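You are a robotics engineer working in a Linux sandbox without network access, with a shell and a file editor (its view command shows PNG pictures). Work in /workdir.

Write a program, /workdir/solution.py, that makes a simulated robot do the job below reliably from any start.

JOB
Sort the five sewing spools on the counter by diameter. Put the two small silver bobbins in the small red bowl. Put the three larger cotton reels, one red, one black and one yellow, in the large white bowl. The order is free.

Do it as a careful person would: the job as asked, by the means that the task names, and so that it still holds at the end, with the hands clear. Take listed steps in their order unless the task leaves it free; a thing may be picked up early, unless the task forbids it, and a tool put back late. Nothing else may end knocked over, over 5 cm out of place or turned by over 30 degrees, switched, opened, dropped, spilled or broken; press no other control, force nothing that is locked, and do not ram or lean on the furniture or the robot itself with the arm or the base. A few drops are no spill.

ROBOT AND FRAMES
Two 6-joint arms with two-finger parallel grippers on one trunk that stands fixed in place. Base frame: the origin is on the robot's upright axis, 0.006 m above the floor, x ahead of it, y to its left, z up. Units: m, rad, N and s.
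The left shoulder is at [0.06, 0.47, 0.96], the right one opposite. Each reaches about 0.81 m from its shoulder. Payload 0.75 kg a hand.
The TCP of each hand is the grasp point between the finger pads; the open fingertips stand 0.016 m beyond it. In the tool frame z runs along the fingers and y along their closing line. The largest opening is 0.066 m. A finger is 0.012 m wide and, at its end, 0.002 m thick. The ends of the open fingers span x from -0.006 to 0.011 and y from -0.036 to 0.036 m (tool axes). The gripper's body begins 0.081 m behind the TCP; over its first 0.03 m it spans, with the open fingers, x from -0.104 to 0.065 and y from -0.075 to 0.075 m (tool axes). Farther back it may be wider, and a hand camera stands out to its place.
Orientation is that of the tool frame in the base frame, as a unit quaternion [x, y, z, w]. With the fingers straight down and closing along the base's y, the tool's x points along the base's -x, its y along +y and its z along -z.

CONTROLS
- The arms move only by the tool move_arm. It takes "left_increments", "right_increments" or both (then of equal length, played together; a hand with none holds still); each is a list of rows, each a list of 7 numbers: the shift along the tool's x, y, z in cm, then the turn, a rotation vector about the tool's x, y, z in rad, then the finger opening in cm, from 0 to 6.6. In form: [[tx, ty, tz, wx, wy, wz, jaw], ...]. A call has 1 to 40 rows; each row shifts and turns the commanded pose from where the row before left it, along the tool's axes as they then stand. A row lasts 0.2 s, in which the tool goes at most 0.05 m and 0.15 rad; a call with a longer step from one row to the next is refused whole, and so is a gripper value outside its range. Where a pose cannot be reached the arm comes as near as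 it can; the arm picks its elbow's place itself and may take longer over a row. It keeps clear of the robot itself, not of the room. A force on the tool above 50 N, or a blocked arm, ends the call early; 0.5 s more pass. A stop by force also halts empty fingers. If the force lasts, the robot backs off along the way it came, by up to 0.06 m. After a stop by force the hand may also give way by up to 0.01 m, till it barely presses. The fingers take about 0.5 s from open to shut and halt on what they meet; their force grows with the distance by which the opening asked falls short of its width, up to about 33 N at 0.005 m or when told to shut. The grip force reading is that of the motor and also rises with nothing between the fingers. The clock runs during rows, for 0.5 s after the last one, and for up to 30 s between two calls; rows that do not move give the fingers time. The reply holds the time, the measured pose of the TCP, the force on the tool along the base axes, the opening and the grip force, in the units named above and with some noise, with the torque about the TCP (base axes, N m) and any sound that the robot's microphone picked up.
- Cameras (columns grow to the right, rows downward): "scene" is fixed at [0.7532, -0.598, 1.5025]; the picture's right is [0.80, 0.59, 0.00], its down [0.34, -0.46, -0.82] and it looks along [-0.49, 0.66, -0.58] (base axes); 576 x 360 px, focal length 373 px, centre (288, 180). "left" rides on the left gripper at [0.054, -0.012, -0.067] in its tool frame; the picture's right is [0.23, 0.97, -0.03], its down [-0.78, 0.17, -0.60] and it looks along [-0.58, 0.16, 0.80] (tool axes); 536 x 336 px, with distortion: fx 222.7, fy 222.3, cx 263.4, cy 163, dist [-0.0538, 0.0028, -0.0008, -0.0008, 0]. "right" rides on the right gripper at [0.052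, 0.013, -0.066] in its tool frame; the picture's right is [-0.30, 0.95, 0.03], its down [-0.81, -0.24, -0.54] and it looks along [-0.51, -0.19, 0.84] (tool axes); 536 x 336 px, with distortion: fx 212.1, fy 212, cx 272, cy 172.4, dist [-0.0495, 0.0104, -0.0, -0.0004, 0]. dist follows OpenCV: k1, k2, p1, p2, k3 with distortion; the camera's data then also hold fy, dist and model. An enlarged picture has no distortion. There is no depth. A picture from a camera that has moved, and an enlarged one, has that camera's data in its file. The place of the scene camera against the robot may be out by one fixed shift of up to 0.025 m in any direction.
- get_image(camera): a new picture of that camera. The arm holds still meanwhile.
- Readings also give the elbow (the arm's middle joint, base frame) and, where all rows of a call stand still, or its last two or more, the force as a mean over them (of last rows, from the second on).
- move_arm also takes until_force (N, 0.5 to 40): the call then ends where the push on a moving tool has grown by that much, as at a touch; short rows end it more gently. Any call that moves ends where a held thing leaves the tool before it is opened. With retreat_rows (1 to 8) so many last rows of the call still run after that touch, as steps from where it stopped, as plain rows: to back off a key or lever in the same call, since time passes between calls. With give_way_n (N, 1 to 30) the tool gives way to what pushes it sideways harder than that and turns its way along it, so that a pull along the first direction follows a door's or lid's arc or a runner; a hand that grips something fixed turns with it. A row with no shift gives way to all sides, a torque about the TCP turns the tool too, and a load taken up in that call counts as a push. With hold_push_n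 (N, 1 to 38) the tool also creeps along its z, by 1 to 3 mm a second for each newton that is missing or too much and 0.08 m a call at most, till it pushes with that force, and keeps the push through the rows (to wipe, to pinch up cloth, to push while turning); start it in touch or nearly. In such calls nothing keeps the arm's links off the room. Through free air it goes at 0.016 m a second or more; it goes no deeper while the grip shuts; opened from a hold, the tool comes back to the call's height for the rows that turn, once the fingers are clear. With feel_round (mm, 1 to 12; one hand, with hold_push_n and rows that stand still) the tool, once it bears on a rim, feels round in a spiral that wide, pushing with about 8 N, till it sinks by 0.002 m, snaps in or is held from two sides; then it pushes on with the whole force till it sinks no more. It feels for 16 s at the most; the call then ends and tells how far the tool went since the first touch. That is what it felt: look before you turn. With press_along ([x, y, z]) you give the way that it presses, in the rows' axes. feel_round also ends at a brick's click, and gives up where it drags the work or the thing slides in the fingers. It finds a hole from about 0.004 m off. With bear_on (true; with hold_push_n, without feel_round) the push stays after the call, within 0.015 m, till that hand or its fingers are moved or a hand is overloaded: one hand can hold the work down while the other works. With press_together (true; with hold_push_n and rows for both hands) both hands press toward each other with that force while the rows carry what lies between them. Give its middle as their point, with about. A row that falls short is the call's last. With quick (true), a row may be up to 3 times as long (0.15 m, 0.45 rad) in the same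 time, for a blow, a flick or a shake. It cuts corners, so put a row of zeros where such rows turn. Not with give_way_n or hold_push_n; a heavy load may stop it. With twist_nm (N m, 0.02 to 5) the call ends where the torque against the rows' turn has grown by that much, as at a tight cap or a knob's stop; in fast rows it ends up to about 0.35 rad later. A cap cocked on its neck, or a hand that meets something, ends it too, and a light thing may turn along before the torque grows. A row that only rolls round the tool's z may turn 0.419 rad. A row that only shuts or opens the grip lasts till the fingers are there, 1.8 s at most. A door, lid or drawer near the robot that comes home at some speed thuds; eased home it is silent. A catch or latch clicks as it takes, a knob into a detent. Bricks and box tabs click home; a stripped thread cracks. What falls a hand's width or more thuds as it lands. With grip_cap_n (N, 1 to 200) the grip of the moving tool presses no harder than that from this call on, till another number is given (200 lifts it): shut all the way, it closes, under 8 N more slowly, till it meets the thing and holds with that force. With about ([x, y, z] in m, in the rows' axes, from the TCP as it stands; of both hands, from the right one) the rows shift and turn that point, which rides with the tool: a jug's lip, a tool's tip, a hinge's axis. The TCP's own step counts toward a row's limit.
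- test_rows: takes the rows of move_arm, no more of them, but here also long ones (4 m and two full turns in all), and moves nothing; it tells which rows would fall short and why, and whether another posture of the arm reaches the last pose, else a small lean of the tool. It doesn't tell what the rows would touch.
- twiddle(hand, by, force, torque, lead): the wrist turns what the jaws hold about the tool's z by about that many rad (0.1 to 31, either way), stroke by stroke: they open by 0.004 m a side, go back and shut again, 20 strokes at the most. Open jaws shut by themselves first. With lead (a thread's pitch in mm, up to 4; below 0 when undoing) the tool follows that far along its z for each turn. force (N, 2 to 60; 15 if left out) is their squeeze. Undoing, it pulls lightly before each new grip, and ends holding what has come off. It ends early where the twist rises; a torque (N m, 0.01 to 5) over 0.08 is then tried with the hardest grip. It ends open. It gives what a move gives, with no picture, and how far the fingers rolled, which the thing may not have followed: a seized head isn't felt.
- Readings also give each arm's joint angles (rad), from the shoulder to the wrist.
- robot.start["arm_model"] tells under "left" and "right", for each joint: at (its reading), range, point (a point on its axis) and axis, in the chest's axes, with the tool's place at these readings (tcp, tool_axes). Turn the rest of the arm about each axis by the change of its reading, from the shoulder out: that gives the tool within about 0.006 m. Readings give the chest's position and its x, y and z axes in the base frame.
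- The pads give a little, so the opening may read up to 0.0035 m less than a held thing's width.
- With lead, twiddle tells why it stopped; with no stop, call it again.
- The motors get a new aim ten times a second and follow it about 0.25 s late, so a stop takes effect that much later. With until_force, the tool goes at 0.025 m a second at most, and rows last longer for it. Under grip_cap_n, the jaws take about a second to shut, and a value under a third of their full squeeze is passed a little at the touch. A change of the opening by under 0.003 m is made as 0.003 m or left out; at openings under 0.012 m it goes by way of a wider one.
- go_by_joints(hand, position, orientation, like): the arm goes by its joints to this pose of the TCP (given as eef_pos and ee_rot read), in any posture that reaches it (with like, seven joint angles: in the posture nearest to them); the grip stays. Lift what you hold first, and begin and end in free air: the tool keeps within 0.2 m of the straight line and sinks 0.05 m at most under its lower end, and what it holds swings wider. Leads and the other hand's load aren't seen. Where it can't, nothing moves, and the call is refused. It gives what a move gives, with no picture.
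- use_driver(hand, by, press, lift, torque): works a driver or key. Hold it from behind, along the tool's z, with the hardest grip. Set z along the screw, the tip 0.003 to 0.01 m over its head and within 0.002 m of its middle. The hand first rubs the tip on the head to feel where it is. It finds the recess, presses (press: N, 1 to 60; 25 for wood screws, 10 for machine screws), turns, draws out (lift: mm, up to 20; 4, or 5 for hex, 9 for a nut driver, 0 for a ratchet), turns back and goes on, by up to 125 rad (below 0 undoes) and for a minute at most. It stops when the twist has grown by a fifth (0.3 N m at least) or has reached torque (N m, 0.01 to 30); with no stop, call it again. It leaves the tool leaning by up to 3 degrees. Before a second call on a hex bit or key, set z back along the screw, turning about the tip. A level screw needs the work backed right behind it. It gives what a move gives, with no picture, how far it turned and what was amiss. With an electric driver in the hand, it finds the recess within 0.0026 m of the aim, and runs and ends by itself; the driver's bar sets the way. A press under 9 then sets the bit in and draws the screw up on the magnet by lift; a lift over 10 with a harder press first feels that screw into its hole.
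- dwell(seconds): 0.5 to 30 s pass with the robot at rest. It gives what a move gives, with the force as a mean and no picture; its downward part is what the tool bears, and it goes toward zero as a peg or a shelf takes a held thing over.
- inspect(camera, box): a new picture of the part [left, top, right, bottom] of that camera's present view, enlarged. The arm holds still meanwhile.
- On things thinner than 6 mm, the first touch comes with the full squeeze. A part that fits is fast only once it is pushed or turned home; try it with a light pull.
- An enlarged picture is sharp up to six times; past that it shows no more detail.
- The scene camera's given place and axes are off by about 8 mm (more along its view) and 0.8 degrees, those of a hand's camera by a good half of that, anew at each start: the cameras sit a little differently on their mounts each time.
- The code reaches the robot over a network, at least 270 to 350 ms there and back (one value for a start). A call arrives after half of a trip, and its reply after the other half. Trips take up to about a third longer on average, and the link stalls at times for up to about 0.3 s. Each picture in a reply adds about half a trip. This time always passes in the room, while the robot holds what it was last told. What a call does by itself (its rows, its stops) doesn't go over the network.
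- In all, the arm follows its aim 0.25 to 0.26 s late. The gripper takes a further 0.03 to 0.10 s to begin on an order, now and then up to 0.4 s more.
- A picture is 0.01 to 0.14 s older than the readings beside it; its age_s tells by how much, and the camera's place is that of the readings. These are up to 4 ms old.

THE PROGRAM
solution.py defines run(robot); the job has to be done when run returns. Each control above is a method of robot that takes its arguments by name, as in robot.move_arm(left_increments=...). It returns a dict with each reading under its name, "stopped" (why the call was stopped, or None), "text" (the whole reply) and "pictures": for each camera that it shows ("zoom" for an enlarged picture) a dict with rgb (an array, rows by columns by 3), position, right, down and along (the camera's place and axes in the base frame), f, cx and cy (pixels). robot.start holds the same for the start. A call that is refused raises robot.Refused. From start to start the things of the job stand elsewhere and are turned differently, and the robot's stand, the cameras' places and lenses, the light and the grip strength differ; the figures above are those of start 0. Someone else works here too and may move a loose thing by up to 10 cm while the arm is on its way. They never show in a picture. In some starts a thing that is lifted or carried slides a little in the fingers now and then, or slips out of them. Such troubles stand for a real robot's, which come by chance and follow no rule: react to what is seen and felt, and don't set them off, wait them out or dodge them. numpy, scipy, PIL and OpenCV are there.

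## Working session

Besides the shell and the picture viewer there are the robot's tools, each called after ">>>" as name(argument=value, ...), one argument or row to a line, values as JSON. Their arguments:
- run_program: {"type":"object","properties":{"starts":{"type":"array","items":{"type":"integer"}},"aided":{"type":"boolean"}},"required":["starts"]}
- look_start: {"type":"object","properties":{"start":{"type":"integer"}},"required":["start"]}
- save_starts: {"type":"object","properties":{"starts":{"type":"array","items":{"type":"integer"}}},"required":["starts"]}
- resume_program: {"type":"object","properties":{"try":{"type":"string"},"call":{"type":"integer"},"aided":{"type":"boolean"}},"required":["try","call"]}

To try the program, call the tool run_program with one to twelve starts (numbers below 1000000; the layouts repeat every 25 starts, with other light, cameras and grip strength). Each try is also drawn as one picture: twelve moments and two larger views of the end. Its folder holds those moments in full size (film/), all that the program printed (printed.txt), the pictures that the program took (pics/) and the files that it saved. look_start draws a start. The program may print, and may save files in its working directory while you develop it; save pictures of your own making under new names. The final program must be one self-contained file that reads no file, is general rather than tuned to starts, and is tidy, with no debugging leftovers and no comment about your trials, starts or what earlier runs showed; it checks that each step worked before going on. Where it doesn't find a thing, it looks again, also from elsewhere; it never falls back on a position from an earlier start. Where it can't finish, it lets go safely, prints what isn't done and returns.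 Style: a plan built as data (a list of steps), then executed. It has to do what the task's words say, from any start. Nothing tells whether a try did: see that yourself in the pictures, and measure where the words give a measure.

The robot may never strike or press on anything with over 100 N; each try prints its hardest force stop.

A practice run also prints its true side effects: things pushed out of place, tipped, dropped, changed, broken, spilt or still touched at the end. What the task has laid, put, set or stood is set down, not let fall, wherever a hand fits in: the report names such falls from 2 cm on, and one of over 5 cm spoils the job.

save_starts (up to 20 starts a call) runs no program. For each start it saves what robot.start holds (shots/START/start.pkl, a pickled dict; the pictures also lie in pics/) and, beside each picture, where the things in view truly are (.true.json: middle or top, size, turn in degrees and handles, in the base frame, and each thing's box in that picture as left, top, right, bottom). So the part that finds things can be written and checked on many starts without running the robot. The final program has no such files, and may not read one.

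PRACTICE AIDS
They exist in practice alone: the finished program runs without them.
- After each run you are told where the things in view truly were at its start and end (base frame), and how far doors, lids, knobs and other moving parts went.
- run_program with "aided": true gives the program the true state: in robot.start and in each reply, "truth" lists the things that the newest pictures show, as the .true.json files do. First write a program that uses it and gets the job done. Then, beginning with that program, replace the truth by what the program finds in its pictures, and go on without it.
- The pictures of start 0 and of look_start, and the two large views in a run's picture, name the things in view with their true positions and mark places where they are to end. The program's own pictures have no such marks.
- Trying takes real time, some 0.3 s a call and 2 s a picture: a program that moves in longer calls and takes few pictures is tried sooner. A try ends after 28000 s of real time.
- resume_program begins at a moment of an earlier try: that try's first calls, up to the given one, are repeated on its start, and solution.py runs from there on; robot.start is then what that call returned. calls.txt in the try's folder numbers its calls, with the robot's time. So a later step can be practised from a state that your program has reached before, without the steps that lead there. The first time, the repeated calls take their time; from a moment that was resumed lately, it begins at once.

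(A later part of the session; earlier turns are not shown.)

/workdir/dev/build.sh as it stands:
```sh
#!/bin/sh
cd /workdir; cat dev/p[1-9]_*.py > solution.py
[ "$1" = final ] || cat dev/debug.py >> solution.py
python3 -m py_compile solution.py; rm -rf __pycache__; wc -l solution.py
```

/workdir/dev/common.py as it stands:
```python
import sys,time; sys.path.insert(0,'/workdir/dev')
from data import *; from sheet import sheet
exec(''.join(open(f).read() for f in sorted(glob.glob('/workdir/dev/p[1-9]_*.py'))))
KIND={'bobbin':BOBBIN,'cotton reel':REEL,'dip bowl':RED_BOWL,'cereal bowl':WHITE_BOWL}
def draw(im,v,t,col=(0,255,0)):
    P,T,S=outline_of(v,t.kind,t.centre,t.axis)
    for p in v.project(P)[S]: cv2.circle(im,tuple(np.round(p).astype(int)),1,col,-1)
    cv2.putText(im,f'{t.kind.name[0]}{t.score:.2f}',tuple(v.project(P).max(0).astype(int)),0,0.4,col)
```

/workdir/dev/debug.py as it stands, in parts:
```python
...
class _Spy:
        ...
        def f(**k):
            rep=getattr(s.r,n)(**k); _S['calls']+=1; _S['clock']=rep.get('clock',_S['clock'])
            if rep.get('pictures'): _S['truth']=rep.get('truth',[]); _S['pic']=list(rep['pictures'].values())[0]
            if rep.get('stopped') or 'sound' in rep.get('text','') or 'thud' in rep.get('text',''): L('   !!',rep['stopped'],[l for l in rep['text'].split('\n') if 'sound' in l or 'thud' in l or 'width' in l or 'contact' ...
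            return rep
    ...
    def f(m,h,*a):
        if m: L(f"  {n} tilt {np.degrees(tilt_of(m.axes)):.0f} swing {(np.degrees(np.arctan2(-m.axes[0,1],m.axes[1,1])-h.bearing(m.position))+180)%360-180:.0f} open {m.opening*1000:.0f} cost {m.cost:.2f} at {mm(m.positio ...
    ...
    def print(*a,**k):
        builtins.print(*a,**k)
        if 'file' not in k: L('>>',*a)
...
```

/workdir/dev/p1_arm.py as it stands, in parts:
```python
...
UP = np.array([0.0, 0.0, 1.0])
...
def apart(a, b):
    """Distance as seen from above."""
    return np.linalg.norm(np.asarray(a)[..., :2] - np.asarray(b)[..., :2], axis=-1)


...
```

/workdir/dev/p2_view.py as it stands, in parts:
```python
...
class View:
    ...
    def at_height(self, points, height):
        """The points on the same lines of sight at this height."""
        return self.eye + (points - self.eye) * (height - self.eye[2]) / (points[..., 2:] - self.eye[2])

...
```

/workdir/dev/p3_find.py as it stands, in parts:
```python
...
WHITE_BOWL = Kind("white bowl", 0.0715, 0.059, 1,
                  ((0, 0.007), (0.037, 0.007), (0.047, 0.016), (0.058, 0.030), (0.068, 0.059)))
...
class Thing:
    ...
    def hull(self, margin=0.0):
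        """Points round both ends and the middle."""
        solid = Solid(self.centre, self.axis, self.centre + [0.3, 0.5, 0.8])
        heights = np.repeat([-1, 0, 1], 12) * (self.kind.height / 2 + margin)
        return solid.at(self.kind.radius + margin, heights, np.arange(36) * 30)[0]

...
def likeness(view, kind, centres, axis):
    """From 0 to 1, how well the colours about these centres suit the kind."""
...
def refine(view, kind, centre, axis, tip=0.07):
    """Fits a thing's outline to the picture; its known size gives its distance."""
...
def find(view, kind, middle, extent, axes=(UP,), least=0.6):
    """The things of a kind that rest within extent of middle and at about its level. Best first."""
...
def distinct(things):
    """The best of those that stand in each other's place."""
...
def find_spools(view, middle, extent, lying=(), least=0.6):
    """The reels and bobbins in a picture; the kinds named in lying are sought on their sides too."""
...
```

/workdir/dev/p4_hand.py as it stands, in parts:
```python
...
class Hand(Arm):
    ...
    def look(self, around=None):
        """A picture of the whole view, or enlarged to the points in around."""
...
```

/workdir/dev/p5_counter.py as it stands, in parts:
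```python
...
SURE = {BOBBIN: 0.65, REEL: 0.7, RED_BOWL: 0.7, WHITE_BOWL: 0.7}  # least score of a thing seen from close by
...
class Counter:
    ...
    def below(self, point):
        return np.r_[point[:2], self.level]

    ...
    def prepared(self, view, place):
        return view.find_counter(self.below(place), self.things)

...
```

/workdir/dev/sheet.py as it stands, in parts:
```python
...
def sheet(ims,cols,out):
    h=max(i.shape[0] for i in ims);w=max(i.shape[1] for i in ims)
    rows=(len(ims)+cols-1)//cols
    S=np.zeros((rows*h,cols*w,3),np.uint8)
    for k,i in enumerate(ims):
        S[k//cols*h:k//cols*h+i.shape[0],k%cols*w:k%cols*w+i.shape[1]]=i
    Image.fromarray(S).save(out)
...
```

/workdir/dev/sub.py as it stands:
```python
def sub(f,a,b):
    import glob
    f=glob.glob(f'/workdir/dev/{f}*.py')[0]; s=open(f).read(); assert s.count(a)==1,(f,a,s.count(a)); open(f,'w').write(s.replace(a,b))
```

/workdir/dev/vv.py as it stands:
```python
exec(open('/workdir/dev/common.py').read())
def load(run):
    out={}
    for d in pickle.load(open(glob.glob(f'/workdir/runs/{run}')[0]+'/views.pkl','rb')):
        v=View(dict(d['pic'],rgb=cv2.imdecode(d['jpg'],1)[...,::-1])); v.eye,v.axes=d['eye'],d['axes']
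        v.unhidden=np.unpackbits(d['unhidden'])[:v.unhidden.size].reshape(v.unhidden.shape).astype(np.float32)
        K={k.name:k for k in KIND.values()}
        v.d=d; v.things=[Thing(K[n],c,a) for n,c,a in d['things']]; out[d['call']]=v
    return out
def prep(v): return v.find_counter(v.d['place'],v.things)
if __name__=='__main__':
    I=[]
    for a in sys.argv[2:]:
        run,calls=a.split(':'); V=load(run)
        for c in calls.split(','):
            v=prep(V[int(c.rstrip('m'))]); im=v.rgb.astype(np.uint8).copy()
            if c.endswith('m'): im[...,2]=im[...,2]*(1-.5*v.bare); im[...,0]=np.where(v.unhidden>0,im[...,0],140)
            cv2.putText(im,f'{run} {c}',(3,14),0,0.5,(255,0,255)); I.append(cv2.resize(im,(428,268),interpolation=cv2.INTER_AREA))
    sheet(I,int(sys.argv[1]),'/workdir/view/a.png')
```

View /workdir/view/a.png

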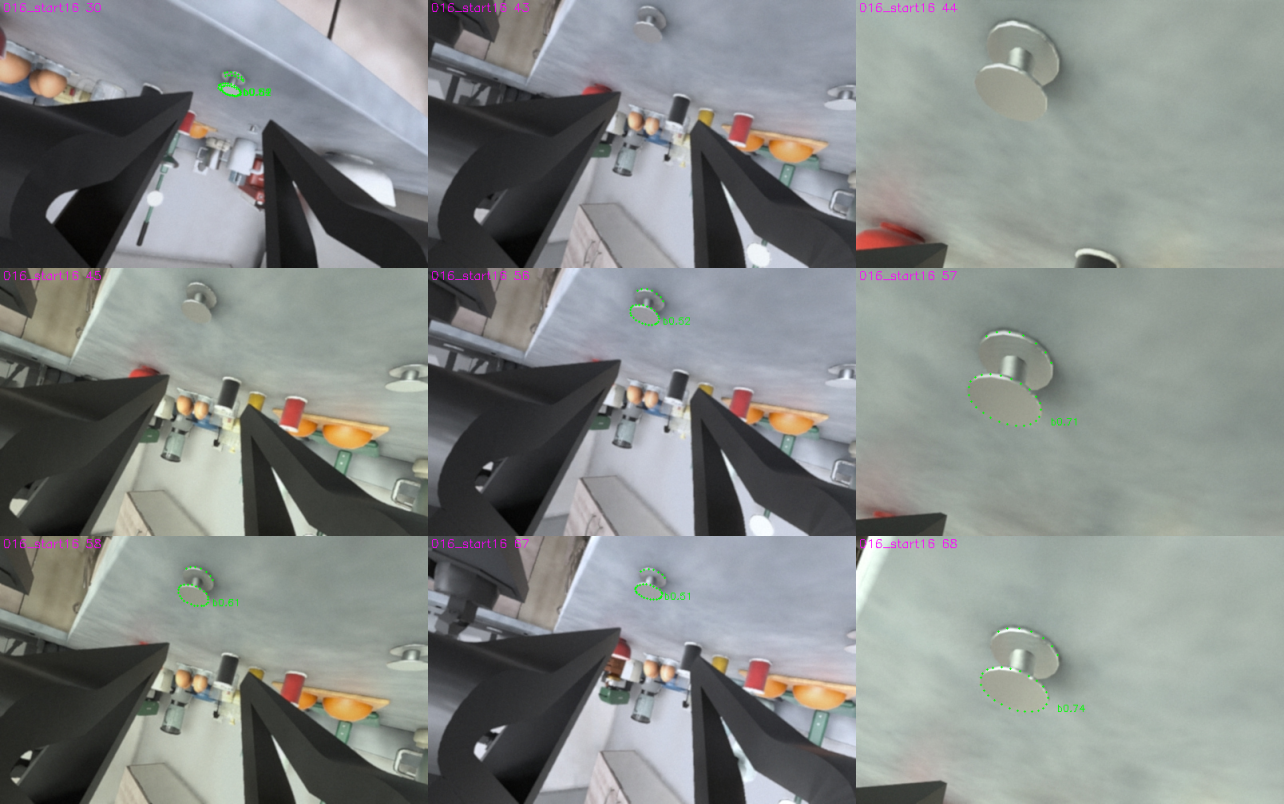

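```bash
cd /workdir/dev && python3 - <<'E'
from sub import sub
sub('p5','''        """The thing as an enlarged picture shows it, or None."""
        place, least = self.below(thing.centre), SURE[thing.kind]
        for reach in (0.015, 0.045):
            zoom = self.prepared(hand.look(thing.hull(reach)), place)
            if thing.kind.inside:
                found = distinct([seen for rise in np.linspace(-0.024, 0.024, 5)
                                  for seen in find(zoom, thing.kind, place + rise * UP, reach, least=least)])
            else:
                found = find_spools(zoom, place, reach + 0.04, self.fallen & {thing.kind}, least)
            found = [seen for seen in found if seen.kind is thing.kind and apart(seen.centre, place) < reach]
            if found:
''','''        """The thing as an enlarged picture shows it, or None. The counter may seem higher or lower from here."""
        kind, place = thing.kind, self.below(thing.centre)
        for reach in (0.015, 0.045):
            zoom, found = self.prepared(hand.look(thing.hull(reach)), place), []
            for rise in (0, -1, 1, -2, 2):
                if kind.inside:
                    found += find(zoom, kind, place + 0.012 * rise * UP, reach, least=SURE[kind])
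                elif not found or found[0].score < 0.86:
                    found += find_spools(zoom, place + 0.006 * rise * UP, reach + 0.04, self.fallen & {kind}, SURE[kind])
                found = distinct(seen for seen in found
                                 if seen.kind is kind and apart(seen.centre, place) < max(reach, 0.025))
            if found:
''')
sub('p5','''        for seen in found:
            seen.centre = view.at_height(seen.centre, self.level + seen.half_height)
        new, known''','''        for seen in found:
            if np.linalg.norm(seen.centre - view.eye) > 0.15:  # too far for its size to tell its distance
                seen.centre = view.at_height(seen.centre, self.level + seen.half_height)
        new, known''')
E
cat t_det.py; cat t_bowls.py
```

```text
exec(open('/workdir/dev/vv.py').read().split("if __name__")[0])
from multiprocessing import Pool
import os
def do(run):
    out=[]
    for c,v in load(run).items():
        by=v.d['by']; tag='bowl' if 'count_in' in by else 'glance' if 'glance' in by else 'zoom' if 'examine' in by else 'tile'
        if tag not in TAGS or (tag=='tile' and v.focal[0]<520): continue
        prep(v); pl=v.d['place'].copy(); ext={'bowl':.043,'glance':.2,'zoom':.06,'tile':.42}[tag]
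        if tag=='bowl': v.crowded=True; v.bare[:]=0; pl[2]+=.007
        F=find_spools(v,pl,ext,LY,0.4); T=[t for t in v.d['truth'] if t['name'] in('bobbin','cotton reel')]; used=[]
        B=[t for t in v.d['truth'] if 'bowl' in t['name']]
        for t in T:
            k=KIND[t['name']]; C=np.array(t['centre']); up=not 45<t['tilt']<135; inb=any(apart(C,b['centre'])<.05 for b in B)
            m=sorted([f for f in F if f.kind is k and f.upright==up and apart(f.centre,C)<(.05 if tag=='tile' else .016 if tag=='bowl' else .028)],key=lambda f:apart(f.centre,C)); used+=m
            if apart(C,pl)<ext-.015 and C[2]<pl[2]+.045 and (tag=='bowl')==inb and (tag=='bowl' or v.sees(Thing(k,C,UP).hull(.002)).all()):
                out.append((tag,k.name,up,True,m[0].score if m else 0,f'{run}:{c}'))
        out+=[(tag,f.kind.name,f.upright,False,f.score,f'{run}:{c}') for f in F if f not in used]
    return out
TAGS=os.environ.get('T','bowl zoom').split(); LY=(REEL,BOBBIN) if os.environ.get('LY') else ()
if __name__=='__main__':
    R=[f.split('/')[-2] for p in sys.argv[1:] for f in sorted(glob.glob(f'/workdir/runs/{p}/views.pkl'))]
    with Pool(2) as p: O=sum(p.map(do,R,1),[])
    for key in sorted({o[:4] for o in O}):
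        S=sorted([o[4:] for o in O if o[:4]==key],reverse=not key[3])
        print(key[0],key[1][:3],'up' if key[2] else 'LYING','true' if key[3] else 'FALSE',len(S),'med %.2f'%np.median([s[0] for s in S]),' '.join(f"{s:.2f}({w.replace('_start','s')})" for s,w in S[:5]),[round(100*s) for s,_ in S[5:12]])
exec(open('/workdir/dev/vv.py').read().split("if __name")[0])
from multiprocessing import Pool
def do(run):
    out=[]
    for c,v in load(run).items():
        by=v.d['by']; tag='scene' if 'search_scene' in by else 'glance' if 'glance' in by else None
        if not tag or (tag=='scene' and v.focal[0]>520): continue
        if 'carry' in by: tag='carry'
        prep(v); pl=v.d['place'].copy(); ext=.8 if tag=='scene' else .25
        for n in('dip bowl','cereal bowl'):
            k=KIND[n]; F=find(v,k,pl,ext,least=.3); T=[t for t in v.d['truth'] if t['name']==n]; used=[]
            for t in T:
                used=[f for f in F if apart(f.centre,t['centre'])<.06]
                if apart(t['centre'],pl)<(.04 if tag!='scene' else 1): out.append((tag,k.name,True,used[0].score if used else 0,f'{run}:{c}'))
            out+=[(tag,k.name,False,f.score,f'{run}:{c}') for f in F if f not in used]
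    return out
if __name__=='__main__':
    R=[f.split('/')[-2] for p in sys.argv[1:] for f in sorted(glob.glob(f'/workdir/runs/{p}/views.pkl'))]
    with Pool(2) as p: O=sum(p.map(do,R,1),[])
    for key in sorted({o[:3] for o in O}):
        S=sorted([o[3:] for o in O if o[:3]==key],reverse=not key[2])
        print(*key,len(S),'med %.2f'%np.median([s[0] for s in S]),' '.join(f"{s:.2f}({w.replace('_start','s')})" for s,w in S[:5]),[round(100*s) for s,_ in S[5:12]])
```

```bash
cd /workdir/dev && python3 - <<'E'
from sub import sub
sub('p5','''                return min(found, key=lambda seen: apart(seen.centre, place))''','''                return min(found, key=lambda seen: apart(seen.centre, place) - 0.1 * seen.score)''')
E
./build.sh
```

```text
1577 solution.py
```

>>> run_program(
  starts=[64,65,66,67,68,69],
  aided=true,
)

```text
start 64: the program ran to its end; ended at 401 s after 183 calls; force stops 0; side effects: none; picture: runs/017_start64/film.png
truly, at the start (base frame, m): bobbin middle [0.532, -0.148, 0.917], turned 112.0 degrees; dip bowl middle [0.357, -0.175, 0.931], turned 163.0 degrees; bobbin middle [0.467, 0.088, 0.917], turned 107.0 degrees; cotton reel middle [0.553, 0.119, 0.935], turned 171.0 degrees; cereal bowl middle [0.41, 0.319, 0.94], turned 160.0 degrees; cotton reel middle [0.523, -0.074, 0.935], turned -126.0 degrees; cotton reel middle [0.377, 0.096, 0.935], turned -175.0 degrees; milk jug middle [0.581, 0.227, 0.958], turned 127.0 degrees; single origin pod middle [0.592, 0.369, 0.93], turned -147.0 degrees; small water jug middle [0.601, -0.211, 0.946], turned -152.0 degrees; orange half middle [0.628, -0.076, 0.936], turned 85.0 degrees; decaf pod middle [0.59, 0.415, 0.93], turned 173.0 degrees; fruit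 board middle [0.632, -0.036, 0.915], turned 85.0 degrees; orange half middle [0.635, 0.003, 0.936], turned 85.0 degrees; single origin pod middle [0.638, 0.372, 0.93], turned 13.0 degrees
truly, at the end (base frame, m): bobbin middle [0.368, -0.166, 0.936], turned 125.0 degrees; dip bowl middle [0.359, -0.173, 0.931], turned 162.0 degrees; bobbin middle [0.368, -0.165, 0.924], turned 53.0 degrees; cotton reel middle [0.404, 0.305, 0.942], turned -134.0 degrees; cereal bowl middle [0.411, 0.325, 0.94], turned 160.0 degrees; cotton reel middle [0.401, 0.339, 0.942], turned -114.0 degrees; cotton reel middle [0.43, 0.329, 0.942], turned -134.0 degrees; egg middle [0.591, -0.439, 0.947], turned -174.0 degrees; intense pod middle [0.587, 0.461, 0.93], turned 133.0 degrees; mild pod middle [0.584, 0.507, 0.93], turned 93.0 degrees; decaf pod middle [0.59, 0.415, 0.93], turned 173.0 degrees; egg middle [0.595, -0.386, 0.947], turned 136.0 degrees; single origin pod middle [0.592, 0.369, 0.93], turned -147.0 degrees; egg middle [0.599, -0.333, 0.947], turned 84.0 degrees; pod tray middle [0.611, 0.44, 0.917], turned -87.0 degrees; intense pod middle [0.633, 0.464, 0.93], turned -67.0 degrees
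truly, parts that move: baking cabinet top drawer slides from 0 (shut) to 420 (open) mm: 0 at the start, 0 to 0 on the way, 0 at the end
Step pick failed: the cotton reel is not where it was thought to be.
calls 183 clock 401.2 cpu 114

start 65: the program ran to its end; ended at 429 s after 203 calls; force stops 0; side effects: none; picture: runs/017_start65/film.png
truly, at the start (base frame, m): bobbin middle [0.597, -0.179, 0.906], turned 81.0 degrees; dip bowl middle [0.548, -0.289, 0.921], turned -155.0 degrees; bobbin middle [0.405, -0.009, 0.906], turned 53.0 degrees; cotton reel middle [0.457, 0.008, 0.924], turned 93.0 degrees; cereal bowl middle [0.468, 0.198, 0.93], turned 105.0 degrees; cotton reel middle [0.474, -0.114, 0.924], turned -3.0 degrees; cotton reel middle [0.587, -0.025, 0.924], turned -100.0 degrees
truly, at the end (base frame, m): bobbin middle [0.597, -0.179, 0.906], turned 81.0 degrees; dip bowl middle [0.548, -0.289, 0.921], turned -155.0 degrees; bobbin middle [0.405, -0.009, 0.906], turned 53.0 degrees; cotton reel middle [0.46, 0.156, 0.931], turned 157.0 degrees; cereal bowl middle [0.459, 0.178, 0.93], turned 112.0 degrees; cotton reel middle [0.479, 0.192, 0.931], turned 16.0 degrees; cotton reel middle [0.587, -0.025, 0.924], turned -100.0 degrees; egg middle [0.67, -0.498, 0.937], turned 180.0 degrees; egg middle [0.679, -0.446, 0.936], turned 130.0 degrees
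truly, parts that move: baking cabinet top drawer slides from 0 (shut) to 420 (open) mm: 39.3 at the start, 39.3 to 39.3 on the way, 39.3 at the end
ck_bowl failed: the right hand cannot get a view of that place.
Step check_bowl failed: the right hand cannot get a view of that place.
Step check_bowl failed: the right hand cannot get a view of that place.
Step check_bowl failed: the right hand cannot get a view of that place.
Step check_bowl failed: the right hand cannot get a view of that place.
Step check_bowl failed: the right hand cannot get a view of that place.
Step check_bowl failed: the right hand cannot get a view of that place.
Step check_bowl failed: the right hand cannot get a view of that place.
Step check_bowl failed: the right hand cannot get a view of that place.
Step check_bowl failed: the right hand cannot get a view of that place.
Step check_bowl failed: the right hand cannot get a view of that place.
Step check_bowl failed: the right hand cannot get a view of that place.
Step check_bowl failed: the right hand cannot get a view of that place.
Step check_bowl failed: the right hand cannot get a view of that place.
Step check_bowl failed: the right hand cannot get a view of that place.
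Step check_bowl failed: the right hand cannot get a view of that place.
Step check_bowl failed: the right hand cannot get a view of that place.
Step check_bowl failed: the right hand cannot get a view of that place.
Step check_bowl failed: the right hand cannot get a view of that place.
Step check_bowl failed: the right hand cannot get a view of that place.
Step check_bowl failed: the right hand cannot get a view of that place.
Step check_bowl failed: the right hand cannot get a view of that place.
Step check_bowl failed: the right hand cannot get a view of that place.
Step check_bowl failed: the right hand cannot get a view of that place.
Step check_bowl failed: the right hand cannot get a view of that place.
Step check_bowl failed: the right hand cannot get a view of that place.
Step check_bowl failed: the right hand cannot get a view of that place.
Step check_bowl failed: the right hand cannot get a view of that place.
Step check_bowl failed: the right hand cannot get a view of that place.
Step check_bowl failed: the right hand cannot get a view of that place.
Step check_bowl failed: the right hand cannot get a view of that place.
Step check_bowl failed: the right hand cannot get a view of that place.
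Step check_bowl failed: the right hand cannot get a view of that place.
Not done: 2 cotton reel(s) not seen in the white bowl.
Not done: 2 bobbin(s) not seen in the red bowl.
calls 203 clock 428.4 cpu 84

start 66: the program ran to its end; ended at 396 s after 189 calls; force stops 0; side effects: none; picture: runs/017_start66/film.png
truly, at the start (base frame, m): bobbin middle [0.347, 0.116, 0.924], turned -144.0 degrees; dip bowl middle [0.429, -0.145, 0.938], turned 13.0 degrees; bobbin middle [0.471, 0.212, 0.924], turned -45.0 degrees; cotton reel middle [0.56, 0.108, 0.942], turned 78.0 degrees; cereal bowl middle [0.42, 0.385, 0.947], turned 132.0 degrees; cotton reel middle [0.487, 0.038, 0.942], turned 138.0 degrees; cotton reel middle [0.548, 0.049, 0.942], turned 67.0 degrees; batter jug middle [0.653, -0.463, 0.968], turned 120.0 degrees; milk jug middle [0.644, 0.314, 0.965], turned 144.0 degrees; egg middle [0.57, -0.195, 0.954], turned 132.0 degrees; small water jug middle [0.576, -0.059, 0.953], turned -158.0 degrees
truly, at the end (base frame, m): bobbin middle [0.44, -0.133, 0.931], turned -168.0 degrees; dip bowl middle [0.431, -0.141, 0.938], turned 12.0 degrees; bobbin middle [0.427, -0.144, 0.931], turned -83.0 degrees; cotton reel middle [0.413, 0.367, 0.949], turned 162.0 degrees; cereal bowl middle [0.42, 0.385, 0.947], turned 132.0 degrees; cotton reel middle [0.44, 0.395, 0.949], turned 176.0 degrees; cotton reel middle [0.405, 0.4, 0.949], turned 66.0 degrees; single origin pod middle [0.61, 0.501, 0.937], turned -150.0 degrees; decaf pod middle [0.61, 0.547, 0.937], turned 170.0 degrees; intense pod middle [0.61, 0.593, 0.937], turned 130.0 degrees; batter jug middle [0.653, -0.463, 0.968], turned 120.0 degrees; mild pod middle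 [0.61, 0.639, 0.937], turned 90.0 degrees; single origin pod middle [0.656, 0.501, 0.937], turned 10.0 degrees; pod tray middle [0.633, 0.57, 0.924], turned -90.0 degrees; decaf pod middle [0.656, 0.547, 0.937], turned -30.0 degrees; milk jug middle [0.644, 0.314, 0.965], turned 144.0 degrees
calls 189 clock 396.2 cpu 79

start 67: the program ran to its end; ended at 338 s after 167 calls; force stops 0; side effects: none; picture: runs/017_start67/film.png
truly, at the start (base frame, m): bobbin middle [0.492, -0.033, 0.914], turned -121.0 degrees; dip bowl middle [0.451, -0.237, 0.929], turned 5.0 degrees; bobbin middle [0.466, 0.067, 0.914], turned 151.0 degrees; cotton reel middle [0.661, 0.157, 0.933], turned 170.0 degrees; cereal bowl middle [0.438, 0.26, 0.938], turned 109.0 degrees; cotton reel middle [0.532, 0.118, 0.933], turned -10.0 degrees; cotton reel middle [0.427, 0.089, 0.933], turned 102.0 degrees; small water jug middle [0.627, -0.119, 0.944], turned 148.0 degrees; milk jug middle [0.668, 0.27, 0.956], turned -148.0 degrees; orange half middle [0.642, -0.012, 0.933], turned 66.0 degrees; orange half middle [0.675, 0.062, 0.933], turned 66.0 degrees; egg middle [0.625, -0.272, 0.944], turned 83.0 degrees
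truly, at the end (base frame, m): bobbin middle [0.446, -0.237, 0.922], turned -133.0 degrees; dip bowl middle [0.451, -0.233, 0.929], turned 8.0 degrees; bobbin middle [0.46, -0.224, 0.921], turned 127.0 degrees; cotton reel middle [0.424, 0.274, 0.94], turned 138.0 degrees; cereal bowl middle [0.437, 0.259, 0.938], turned 108.0 degrees; cotton reel middle [0.425, 0.239, 0.94], turned 37.0 degrees; cotton reel middle [0.457, 0.257, 0.94], turned 135.0 degrees; batter jug middle [0.601, -0.544, 0.959], turned 115.0 degrees; mild pod middle [0.616, 0.532, 0.927], turned 97.0 degrees; intense pod middle [0.622, 0.486, 0.927], turned 137.0 degrees; egg middle [0.615, -0.378, 0.945], turned -176.0 degrees; decaf pod middle [0.627, 0.44, 0.927], turned 177.0 degrees; single origin pod middle [0.633, 0.395, 0.927], turned -143.0 degrees; egg middle [0.62, -0.325, 0.945], turned 134.0 degrees; pod tray middle [0.647, 0.466, 0.914], turned -83.0 degrees; mild pod middle [0.662, 0.537, 0.927], turned -103.0 degrees
truly, parts that move: milk frother start button slides from 0 (shut) to 2 (open) mm: -0 at the start, -0 to -0 on the way, -0 at the end
calls 167 clock 338.1 cpu 74

start 68: the program ran to its end; ended at 361 s after 177 calls; force stops 0; side effects: none; picture: runs/017_start68/film.png
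truly, at the start (base frame, m): bobbin middle [0.387, -0.046, 0.924], turned 137.0 degrees; dip bowl middle [0.533, -0.16, 0.939], turned -147.0 degrees; bobbin middle [0.576, 0.207, 0.924], turned 174.0 degrees; cotton reel middle [0.573, 0.25, 0.943], turned -109.0 degrees; cereal bowl middle [0.43, 0.3, 0.948], turned 18.0 degrees; cotton reel middle [0.603, 0.156, 0.943], turned -6.0 degrees; cotton reel middle [0.584, 0.03, 0.943], turned -2.0 degrees; batter jug middle [0.692, -0.46, 0.969], turned 119.0 degrees
truly, at the end (base frame, m): bobbin middle [0.546, -0.154, 0.931], turned 118.0 degrees; dip bowl middle [0.536, -0.159, 0.939], turned -147.0 degrees; bobbin middle [0.546, -0.154, 0.943], turned 131.0 degrees; cotton reel middle [0.451, 0.303, 0.95], turned -109.0 degrees; cereal bowl middle [0.43, 0.3, 0.948], turned 18.0 degrees; cotton reel middle [0.419, 0.28, 0.95], turned 56.0 degrees; cotton reel middle [0.414, 0.317, 0.95], turned -20.0 degrees; batter jug middle [0.692, -0.46, 0.969], turned 119.0 degrees
truly, parts that move: baking cabinet top drawer slides from 0 (shut) to 420 (open) mm: 67.3 at the start, 67.3 to 67.3 on the way, 67.3 at the end
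Step pick failed: the cotton reel has been moved.
calls 177 clock 361.2 cpu 86

start 69: the program ran to its end; ended at 406 s after 190 calls; force stops 0; side effects: none; picture: runs/017_start69/film.png
truly, at the start (base frame, m): bobbin middle [0.436, 0.094, 0.908], turned -173.0 degrees; dip bowl middle [0.471, -0.137, 0.922], turned -179.0 degrees; bobbin middle [0.332, 0.178, 0.908], turned 56.0 degrees; cotton reel middle [0.379, 0.157, 0.926], turned 67.0 degrees; cereal bowl middle [0.434, 0.366, 0.932], turned 10.0 degrees; cotton reel middle [0.536, 0.05, 0.926], turned 57.0 degrees; cotton reel middle [0.544, 0.148, 0.926], turned -76.0 degrees; milk jug middle [0.576, 0.288, 0.95], turned -178.0 degrees; egg middle [0.577, -0.354, 0.938], turned -174.0 degrees; batter jug middle [0.607, -0.506, 0.952], turned 117.0 degrees; egg middle [0.58, -0.3, 0.938], turned 137.0 degrees; egg middle [0.583, -0.247, 0.938], turned 85.0 degrees; egg tray middle [0.607, -0.303, 0.91], turned -93.0 degrees; egg middle [0.634, -0.304, 0.939], turned -73.0 degrees; decaf pod middle [0.599, 0.517, 0.921], turned -150.0 degrees; single origin pod middle [0.629, 0.482, 0.921], turned -110.0 degrees
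truly, at the end (base frame, m): bobbin middle [0.478, -0.122, 0.927], turned 142.0 degrees; dip bowl middle [0.471, -0.134, 0.922], turned -178.0 degrees; bobbin middle [0.482, -0.128, 0.915], turned 26.0 degrees; cotton reel middle [0.453, 0.372, 0.933], turned 113.0 degrees; cereal bowl middle [0.434, 0.365, 0.932], turned 10.0 degrees; cotton reel middle [0.422, 0.38, 0.933], turned 53.0 degrees; cotton reel middle [0.43, 0.344, 0.933], turned -17.0 degrees; egg middle [0.577, -0.354, 0.938], turned -174.0 degrees; batter jug middle [0.607, -0.506, 0.952], turned 117.0 degrees; egg middle [0.58, -0.3, 0.938], turned 137.0 degrees; milk jug middle [0.576, 0.288, 0.95], turned -178.0 degrees; egg middle [0.583, -0.247, 0.938], turned 85.0 degrees; egg tray middle [0.607, -0.303, 0.91], turned -93.0 degrees; egg middle [0.634, -0.304, 0.939], turned -73.0 degrees
truly, parts that move: baking cabinet top drawer slides from 0 (shut) to 420 (open) mm: 0 at the start, 0 to 0 on the way, 0 at the end
Step pick failed: the bobbin has been moved.
calls 190 clock 405.5 cpu 93
```

```bash
cd /workdir && cut -c1-330 runs/017_start65/log.txt | uniq | head -120
```

```text
[0 0s] SURVEY None None None None
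[7 7s]   scene: whi [452. 201. 942.] s0.91  | red [ 538. -294.  933.] s0.86  | whi [  56. -490.  942.] s0.51  | cot [ 460. -115.  936.] s0.90  | cot [443.   9. 936.] s0.89  | bob [390. -12. 918.] s0.83  | cot [574. -26. 936.] s0.90  | bob [ 586. -184.  918.] s0.75 
[7 7s] CHECK_BOWL right red [ 538. -294.  933.] s0.8 None None
[10 21s]   seen red [ 547. -285.  921.] s0.94 err[-0.9  3.8 -0.4] t0 level 900.1 skew [1.3 0.5 0. ]
[11 21s]   in bowl: 
[11 21s] CHECK_BOWL left whi [452. 201. 942.] s0.91 e None None
[15 33s]   seen whi [473. 200. 932.] s0.96 err[5.3 2.4 1.5] t0 level 902.0 skew [-0.5  0.1 -0. ]
[16 33s]   in bowl: 
[16 33s] LOOK_OVER right None None [ 0.5 -0.   0.9]
[19 44s]   known: whi [473. 200. 932.] s0.96 err[5.3 2.4 1.5] t0 | red [ 539. -282.  922.] s0.94 err[-9.3  6.9  1.5] t0 | whi [  56. -490.  942.] s0.51 err[-412.4 -687.5   11.6] t0 | cot [ 469. -111.  926.] s0.90 err[-4.7  2.8  2. ] t0 | cot [454.  13. 926.] s0.89 err[-2.8  4.6  2. ] t0 | bob [402.  -5. 908.] s0.84 err[-3.5  3.6
[19 44s] PICK right cot [ 469. -111.  926.] s0.9 left None
[22 48s]   seen cot [ 472. -114.  925.] s0.92 err[-2.3 -0.2  0.8] t0 level 900.6 skew [ 2.4  0.9 -0. ]
[22 48s]   grasp tilt 5 swing 0 open 53 cost 0.02 at [ 474. -113.  941.]
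[25 54s]   seen cot [ 472. -114.  926.] s0.92 err[-1.5 -0.3  1.6] t0 level 901.1 skew [ 2.6  0.9 -0. ]
[27 60s]   settled [ 0.3 -0.   0.4] [-0.1 -0.2 -0.1]
[29 65s]   took 26.0 [ 2.7  0.  12.9]
[29 65s] SET_DOWN right cot [ 472. -114.  926.] s0.9 left None
[29 65s]   release tilt 5 swing 0 open 35 cost 2.00 at [422. -67. 939.]
[31 68s]   carried at 118.2 w 26.0
[32 68s]   held: true - thought (tool) [-0.7  0.5  1.3] tilt 0 thought 0
[32 68s]   release tilt 5 swing 0 open 35 cost 2.03 at [430. -67. 939.]
[33 72s]   carried at 118.6 w 26.0
[34 72s]   held: true - thought (tool) [-1.  -0.8  1.7] tilt 0 thought 0
[34 72s]   release tilt 5 swing 0 open 35 cost 2.03 at [430. -67. 939.]
[35 75s]   carried at 93.8 w 26.0
[36 78s]   settled [ 1.3  0.  -0.6] [-0.1 -0.1 -0.2]
[39 85s] PICK left cot [430. -68. 926.] s0.92 e None None
[44 97s]   seen cot [432. -69. 924.] s0.92 err[ 0.5 -2.2  0.1] t0 level 900.3 skew [ 1.3  0.9 -0.4]
[44 97s]   grasp tilt 30 swing 0 open 53 cost 0.55 at [432. -69. 941.]
[47 103s]   seen cot [431. -68. 925.] s0.92 err[-0.2 -1.4  1. ] t0 level 900.7 skew [ 1.5  0.7 -0.9]
[49 109s]   settled [-0.9 -0.2  0.7] [ 0.5  0.3 -0.2]
[51 114s]   took 25.8 [12.2  0.  15.1]
[51 114s] PUT left cot [431. -68. 925.] s0.92 e None None
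[51 114s]   release tilt 31 swing 0 open 35 cost 0.28 at [497. 198. 952.]
[53 120s]   carried at 141.1 w 25.8
[54 120s]   held: true - thought (tool) [0.8 0.2 0.3] tilt 1 thought 0
[55 120s]   seen whi [468. 198. 932.] s0.96 err[-0.5 -0.2  1.5] t0 level 900.9 skew [ 1.6  0.7 -0.9]
[55 120s]   release tilt 31 swing 0 open 35 cost 0.28 at [491. 195. 952.]
[57 127s]   carried at 107.4 w 25.8
[58 129s]   settled [ 0.4 -0.7  0.4] [-0.1  0.1 -0. ]
[61 136s] CHECK_BOWL left whi [468. 198. 932.] s0.96 e None None
[65 140s]   seen whi [468. 198. 931.] s0.96 err[ 0.1 -0.3  1.2] t0 level 900.9 skew [ 1.6  0.7 -0.9]
[66 140s]   in bowl: cot [491. 195. 931.] s0.92 err[ 0.7 -0.4 -0.2] t0
[66 140s] PICK left cot [450.  11. 925.] s0.92 e None None
[69 146s]   seen cot [457.   6. 924.] s0.96 err[ 0.2 -1.8 -0.3] t0 level 900.6 skew [ 1.6  0.9 -0.9]
[69 146s]   grasp tilt 15 swing 0 open 53 cost 0.14 at [458.   5. 941.]
[72 150s]   seen cot [458.   7. 924.] s0.96 err[ 0.9 -1.4  0.3] t0 level 900.5 skew [ 1.6  0.9 -1. ]
[75 157s]   settled [0.5 0.3 2.4] [ 0.2  0.1 -0.1]
[77 162s]   took 26.0 [ 6.5 -0.  18.6]
[77 162s] PUT left cot [458.   7. 924.] s0.96 e None None
[77 162s]   release tilt 15 swing 30 open 35 cost 1.33 at [458. 180. 952.]
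[79 167s]   carried at 140.2 w 26.0
[80 167s]   held: true - thought (tool) [ 0.9 -0.1 -0.2] tilt 1 thought 0
[82 167s] >> Step put failed: the white bowl is not where it was thought to be.
[84 173s] SET_DOWN left cot [458.   7. 924.] s0.96 e left None
[84 173s]   release tilt 15 swing 0 open 35 cost 1.21 at [435.  64. 945.]
[86 177s]   carried at 170.3 w 26.0
[87 177s]   held: true - thought (tool) [ 1.  -0.7 -0.1] tilt 0 thought 0
[87 177s]   release tilt 15 swing 15 open 35 cost 0.90 at [443.  73. 945.]
[88 181s]   carried at 143.8 w 26.0
[89 181s]   held: true - thought (tool) [ 1.7 -0.1  0.2] tilt 0 thought 0
[89 181s]   release tilt 15 swing 15 open 35 cost 0.57 at [443.  72. 945.]
[90 184s]   carried at 100.8 w 26.0
[91 187s]   settled [ 1.   0.3 -0.4] [-0.1  0.1 -0. ]
[94 194s] CHECK_BOWL left whi [471. 197. 930.] s0.81 e None None
[99 199s]   seen whi [468. 198. 931.] s0.90 err[-0.1 -0.4  1.4] t0 level 900.6 skew [ 1.6  0.9 -1. ]
[100 199s]   in bowl: cot [490. 194. 930.] s0.92 err[ 0.4 -0.6 -0.5] t0
[100 199s] LOOK_OVER right None None [ 0.5 -0.   0.9]
[103 210s]   known: red [ 540. -291.  921.] s0.94 err[-7.6 -2.2 -0.2] t0 | whi [  56. -490.  942.] s0.51 err[-412.4 -687.5   11.6] t0 | bob [404.  -9. 906.] s0.86 err[-1.2 -0.   0.4] t0 | cot [586. -26. 925.] s0.92 err[-1.2 -0.7  0.6] t0 | bob [ 596. -181.  906.] s0.77 err[-1.  -2.1  0.4] t0 | whi [468. 198. 931.] s0.90 err[-0.1
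[103 210s] PICK left cot [443.  73. 925.] s0.96 e None None
[107 221s]   seen cot [442.  73. 924.] s0.96 err[ 0.8 -0.6  0.1] t0 level 900.5 skew [ 1.5  0.8 -1.2]
[107 221s]   grasp tilt 5 swing -20 open 53 cost 0.05 at [443.  71. 941.]
[110 226s]   seen cot [442.  74. 924.] s0.96 err[ 1.2 -0.3  0. ] t0 level 900.4 skew [ 1.5  0.6 -0.7]
[112 231s]   settled [-0.4  0.8 -0.3] [ 0.   0.1 -0.2]
[114 236s]   took 26.0 [ 3.   0.  12.6]
[114 236s] PUT left cot [442.  74. 924.] s0.96 e None None
[114 236s]   release tilt 5 swing 30 open 35 cost 1.38 at [458. 180. 945.]
[116 242s]   carried at 160.3 w 26.0
[117 242s]   held: true - thought (tool) [ 1.6 -0.1  1.8] tilt 1 thought 0
[119 242s] >> Step put failed: the white bowl is not where it was thought to be.
[121 248s] SET_DOWN left cot [442.  74. 924.] s0.96 e left None
[121 248s]   release tilt 5 swing 0 open 35 cost 0.76 at [443.  80. 938.]
[122 251s]   carried at 158.4 w 26.0
[123 251s]   held: true - thought (tool) [ 0.9 -0.3  1.9] tilt 1 thought 0
[123 251s]   release tilt 5 swing -15 open 35 cost 0.49 at [444.  71. 938.]
[124 255s]   carried at 158.1 w 26.0
[125 255s]   held: true - thought (tool) [ 0.8 -0.5  2.6] tilt 0 thought 0
[125 255s]   release tilt 5 swing -15 open 35 cost 0.49 at [444.  71. 938.]
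[126 259s]   carried at 91.2 w 26.0
[127 262s]   settled [ 0.4 -0.7  0.8] [-0.1 -0.2  0.1]
[130 269s] CHECK_BOWL left whi [473. 196. 930.] s0.78 e None None
[135 275s]   seen whi [468. 197. 932.] s0.91 err[ 0.2 -0.8  2.1] t0 level 900.6 skew [ 1.5  0.8 -1.2]
[136 275s]   in bowl: cot [491. 194. 932.] s0.92 err[ 0.7 -0.8  0.5] t0
[136 275s] LOOK_OVER right None None [ 0.5 -0.   0.9]
[139 286s]   known: red [ 540. -291.  921.] s0.94 err[-7.6 -2.2 -0.2] t0 | whi [  56. -490.  942.] s0.51 err[-412.4 -687.5   11.6] t0 | bob [404. -10. 906.] s0.86 err[-1.4 -0.5  0.4] t0 | cot [586. -26. 925.] s0.92 err[-0.8 -0.9  0.6] t0 | bob [ 597. -181.  906.] s0.77 err[-0.2 -2.4  0.4] t0 | whi [468. 197. 932.] s0.91 err[ 0.2
[139 286s] PICK left cot [443.  72. 926.] s0.96 e None None
[143 297s]   seen cot [443.  71. 924.] s0.96 err[ 0.8 -0.9  0. ] t0 level 900.5 skew [ 1.4  0.9 -1.3]
[143 297s]   grasp tilt 0 swing -10 open 53 cost 0.03 at [444.  69. 940.]
[146 302s]   seen cot [443.  71. 924.] s0.96 err[ 1.2 -0.9  0.5] t0 level 900.5 skew [ 1.5  0.8 -1.1]
[148 308s]   settled [ 1.   0.  -1.5] [0.2 0.2 0. ]
[150 312s]   took 26.0 [ 2.9 -0.  16.6]
[150 312s] PUT left cot [443.  71. 924.] s0.96 e None None
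[150 312s]   release tilt 0 swing 45 open 35 cost 1.29 at [459. 180. 949.]
[152 318s]   carried at 181.8 w 26.0
[153 318s]   held: true - thought (tool) [ 1.5  0.7 -0.3] tilt 1 thought 1
[155 318s] >> Step put failed: the white bowl is not where it was thought to be.
[157 324s] SET_DOWN left cot [443.  71. 924.] s0.96 e left None
[157 324s]   release tilt 0 swing 0 open 35 cost 0.68 at [444.  96. 942.]
[158 328s]   carried at 122.1 w 26.0
[159 328s]   held: true - thought (tool) [ 1.7 -0.2  1. ] tilt 0 thought 0
[159 328s]   release tilt 0 swing 0 open 35 cost 0.44 at [444.  71. 942.]
[160 332s]   carried at 120.0 w 26.0
[161 332s]   held: true - thought (tool) [1.7 0.1 0.5] tilt 5 thought 6
[161 332s]   release tilt 0 swing 0 open 35 cost 0.44 at [444.  71. 942.]
[162 336s]   carried at 98.4 w 26.0
[163 338s]   settled [-1.1  1.2 -1.1] [ 0.4 -0.1 -0.2]
[166 345s] CHECK_BOWL left whi [472. 198. 930.] s0.77 e None None
[171 351s]   seen whi [469. 198. 932.] s0.90 err[ 0.7 -0.2  1.5] t0 level 900.6 skew [ 1.5  0.8 -1.2]
[172 351s]   in bowl: cot [491. 195. 931.] s0.92 err[ 1.1 -0.3  0.2] t0
[172 351s] LOOK_OVER right None None [ 0.5 -0.   0.9]
```

```bash
cd /workdir && cut -c1-200 runs/017_start65/log.txt | sed -n 121,150p; cat > /tmp/t.py <<'E'
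import sys; sys.path.insert(0,'/workdir/dev')
from vv import *
V=load('017_start65'); I=[]
print([c for c in V if c>180])
for c in (80,81,82,117,118,119,153,154,155,*[c for c in V if c>180][-3:]):
    v=prep(V[c]); pl=v.d['place']; im=v.rgb.astype(np.uint8).copy()
    u=[u for u in v.d['truth'] if u['name']=='cereal bowl'][0]; C=np.array(u['centre'])
    t=refine(v,WHITE_BOWL,C,UP); draw(im,v,t)
    print(c,v.grey,'score %.2f like %.2f'%(t.score,likeness(v,WHITE_BOWL,t.centre,t.axis)),(t.centre-C)*1000,[round(f.score,2) for f in find(v,WHITE_BOWL,pl,.03,least=.2)])
    cv2.putText(im,str(c),(3,14),0,0.5,(255,0,255));I.append(cv2.resize(im,(428,268),interpolation=cv2.INTER_AREA))
sheet(I,3,'/workdir/view/a.png')
E
python3 /tmp/t.py
```

```text
[175 362s]   known: red [ 540. -291.  921.] s0.94 err[-7.6 -2.2 -0.2] t0 | whi [  56. -490.  942.] s0.51 err[-412.4 -687.5   11.6] t0 | bob [404.  -9. 906.] s0.86 err[-1.3 -0.   0.4] t0 | cot [586. -2
[175 362s] PICK left cot [441.  74. 924.] s0.96 e None None
[179 374s]   seen cot [440.  75. 924.] s0.96 err[ 0.3 -0.4 -0.2] t0 level 900.4 skew [ 1.5  0.8 -0.8]
[179 374s]   grasp tilt 5 swing -20 open 53 cost 0.05 at [441.  72. 940.]
[182 379s]   seen cot [441.  75. 924.] s0.96 err[ 0.6 -0.2  0.3] t0 level 900.3 skew [ 1.5  0.6 -0.6]
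[184 385s]   settled [-0.1 -0.  -1.4] [0.4 0.5 0.1]
[186 389s]   took 26.0 [ 3.5 -0.  11.5]
[186 389s] PUT left cot [441.  75. 924.] s0.96 e None None
[186 389s]   release tilt 5 swing 60 open 35 cost 1.46 at [459. 181. 944.]
[188 397s]   carried at 140.7 w 26.0
[189 397s]   held: true - thought (tool) [1.1 0.7 0.2] tilt 2 thought 0
[191 397s] >> Step put failed: the white bowl is not where it was thought to be.
[193 402s] SET_DOWN left cot [441.  75. 924.] s0.96 e left None
[193 402s]   release tilt 5 swing 0 open 35 cost 0.58 at [460. 152. 937.]
[194 407s]   carried at 138.0 w 26.0
[195 407s]   held: true - thought (tool) [ 1.4 -0.9  0.5] tilt 1 thought 0
[195 407s]   release tilt 5 swing 0 open 35 cost 0.58 at [460. 152. 937.]
[196 411s]   carried at 94.6 w 26.0
[198 416s]   settled [ 2.8 -2.7 13.9] [-1.9 -2.4 -0. ]
[201 423s] CHECK_BOWL right whi [  56. -490.  942.] s0.5 None None
[201 423s] >> Step check_bowl failed: the right hand cannot get a view of that place.
[201 423s] CHECK_BOWL right whi [  56. -490.  942.] s0.5 None None
[201 423s] >> Step check_bowl failed: the right hand cannot get a view of that place.
[201 423s] CHECK_BOWL right whi [  56. -490.  942.] s0.5 None None
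[201 423s] >> Step check_bowl failed: the right hand cannot get a view of that place.
[201 423s] CHECK_BOWL right whi [  56. -490.  942.] s0.5 None None
[201 423s] >> Step check_bowl failed: the right hand cannot get a view of that place.
[201 423s] CHECK_BOWL right whi [  56. -490.  942.] s0.5 None None
[201 423s] >> Step check_bowl failed: the right hand cannot get a view of that place.
[201 423s] CHECK_BOWL right whi [  56. -490.  942.] s0.5 None None
[181, 182, 189, 190, 191, 195]
80 [150.8 157.9 169.4] score 0.62 like 1.00 [ 1.  -1.   2.2] [0.62]
81 [160.3 154.6 158.8] score 0.66 like 1.00 [ 1.2 -0.8  2.3] [0.66]
82 [157.3 151.7 155.4] score 0.66 like 1.00 [ 1.2 -0.8  2.3] [0.66]
117 [153.9 161.  172.6] score 0.63 like 1.00 [ 1.9 -1.2  2. ] [0.63]
118 [158.1 152.6 157. ] score 0.66 like 1.00 [ 2.2 -1.1  2. ] [0.66]
119 [162.1 156.2 160.7] score 0.68 like 1.00 [ 2.  -1.1  1.9] [0.68]
153 [144.4 150.4 161.4] score 0.65 like 1.00 [ 2.2 -1.5  1.7] [0.62]
154 [151.  144.6 148. ] score 0.66 like 1.00 [ 2.1 -1.6  1.8] [0.66]
155 [143.9 137.6 141.2] score 0.69 like 1.00 [ 2.1 -1.5  1.9] [0.71]
190 [155.3 146.1 145.6] score 0.60 like 1.00 [ 3.  -0.9  1.9] [0.63]
191 [157.8 148.5 147.1] score 0.61 like 1.00 [ 2.8 -0.9  1.9] [0.61]
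195 [153.6 160.  169.4] score 0.66 like 1.00 [ 1.9 -1.   2.1] []
```

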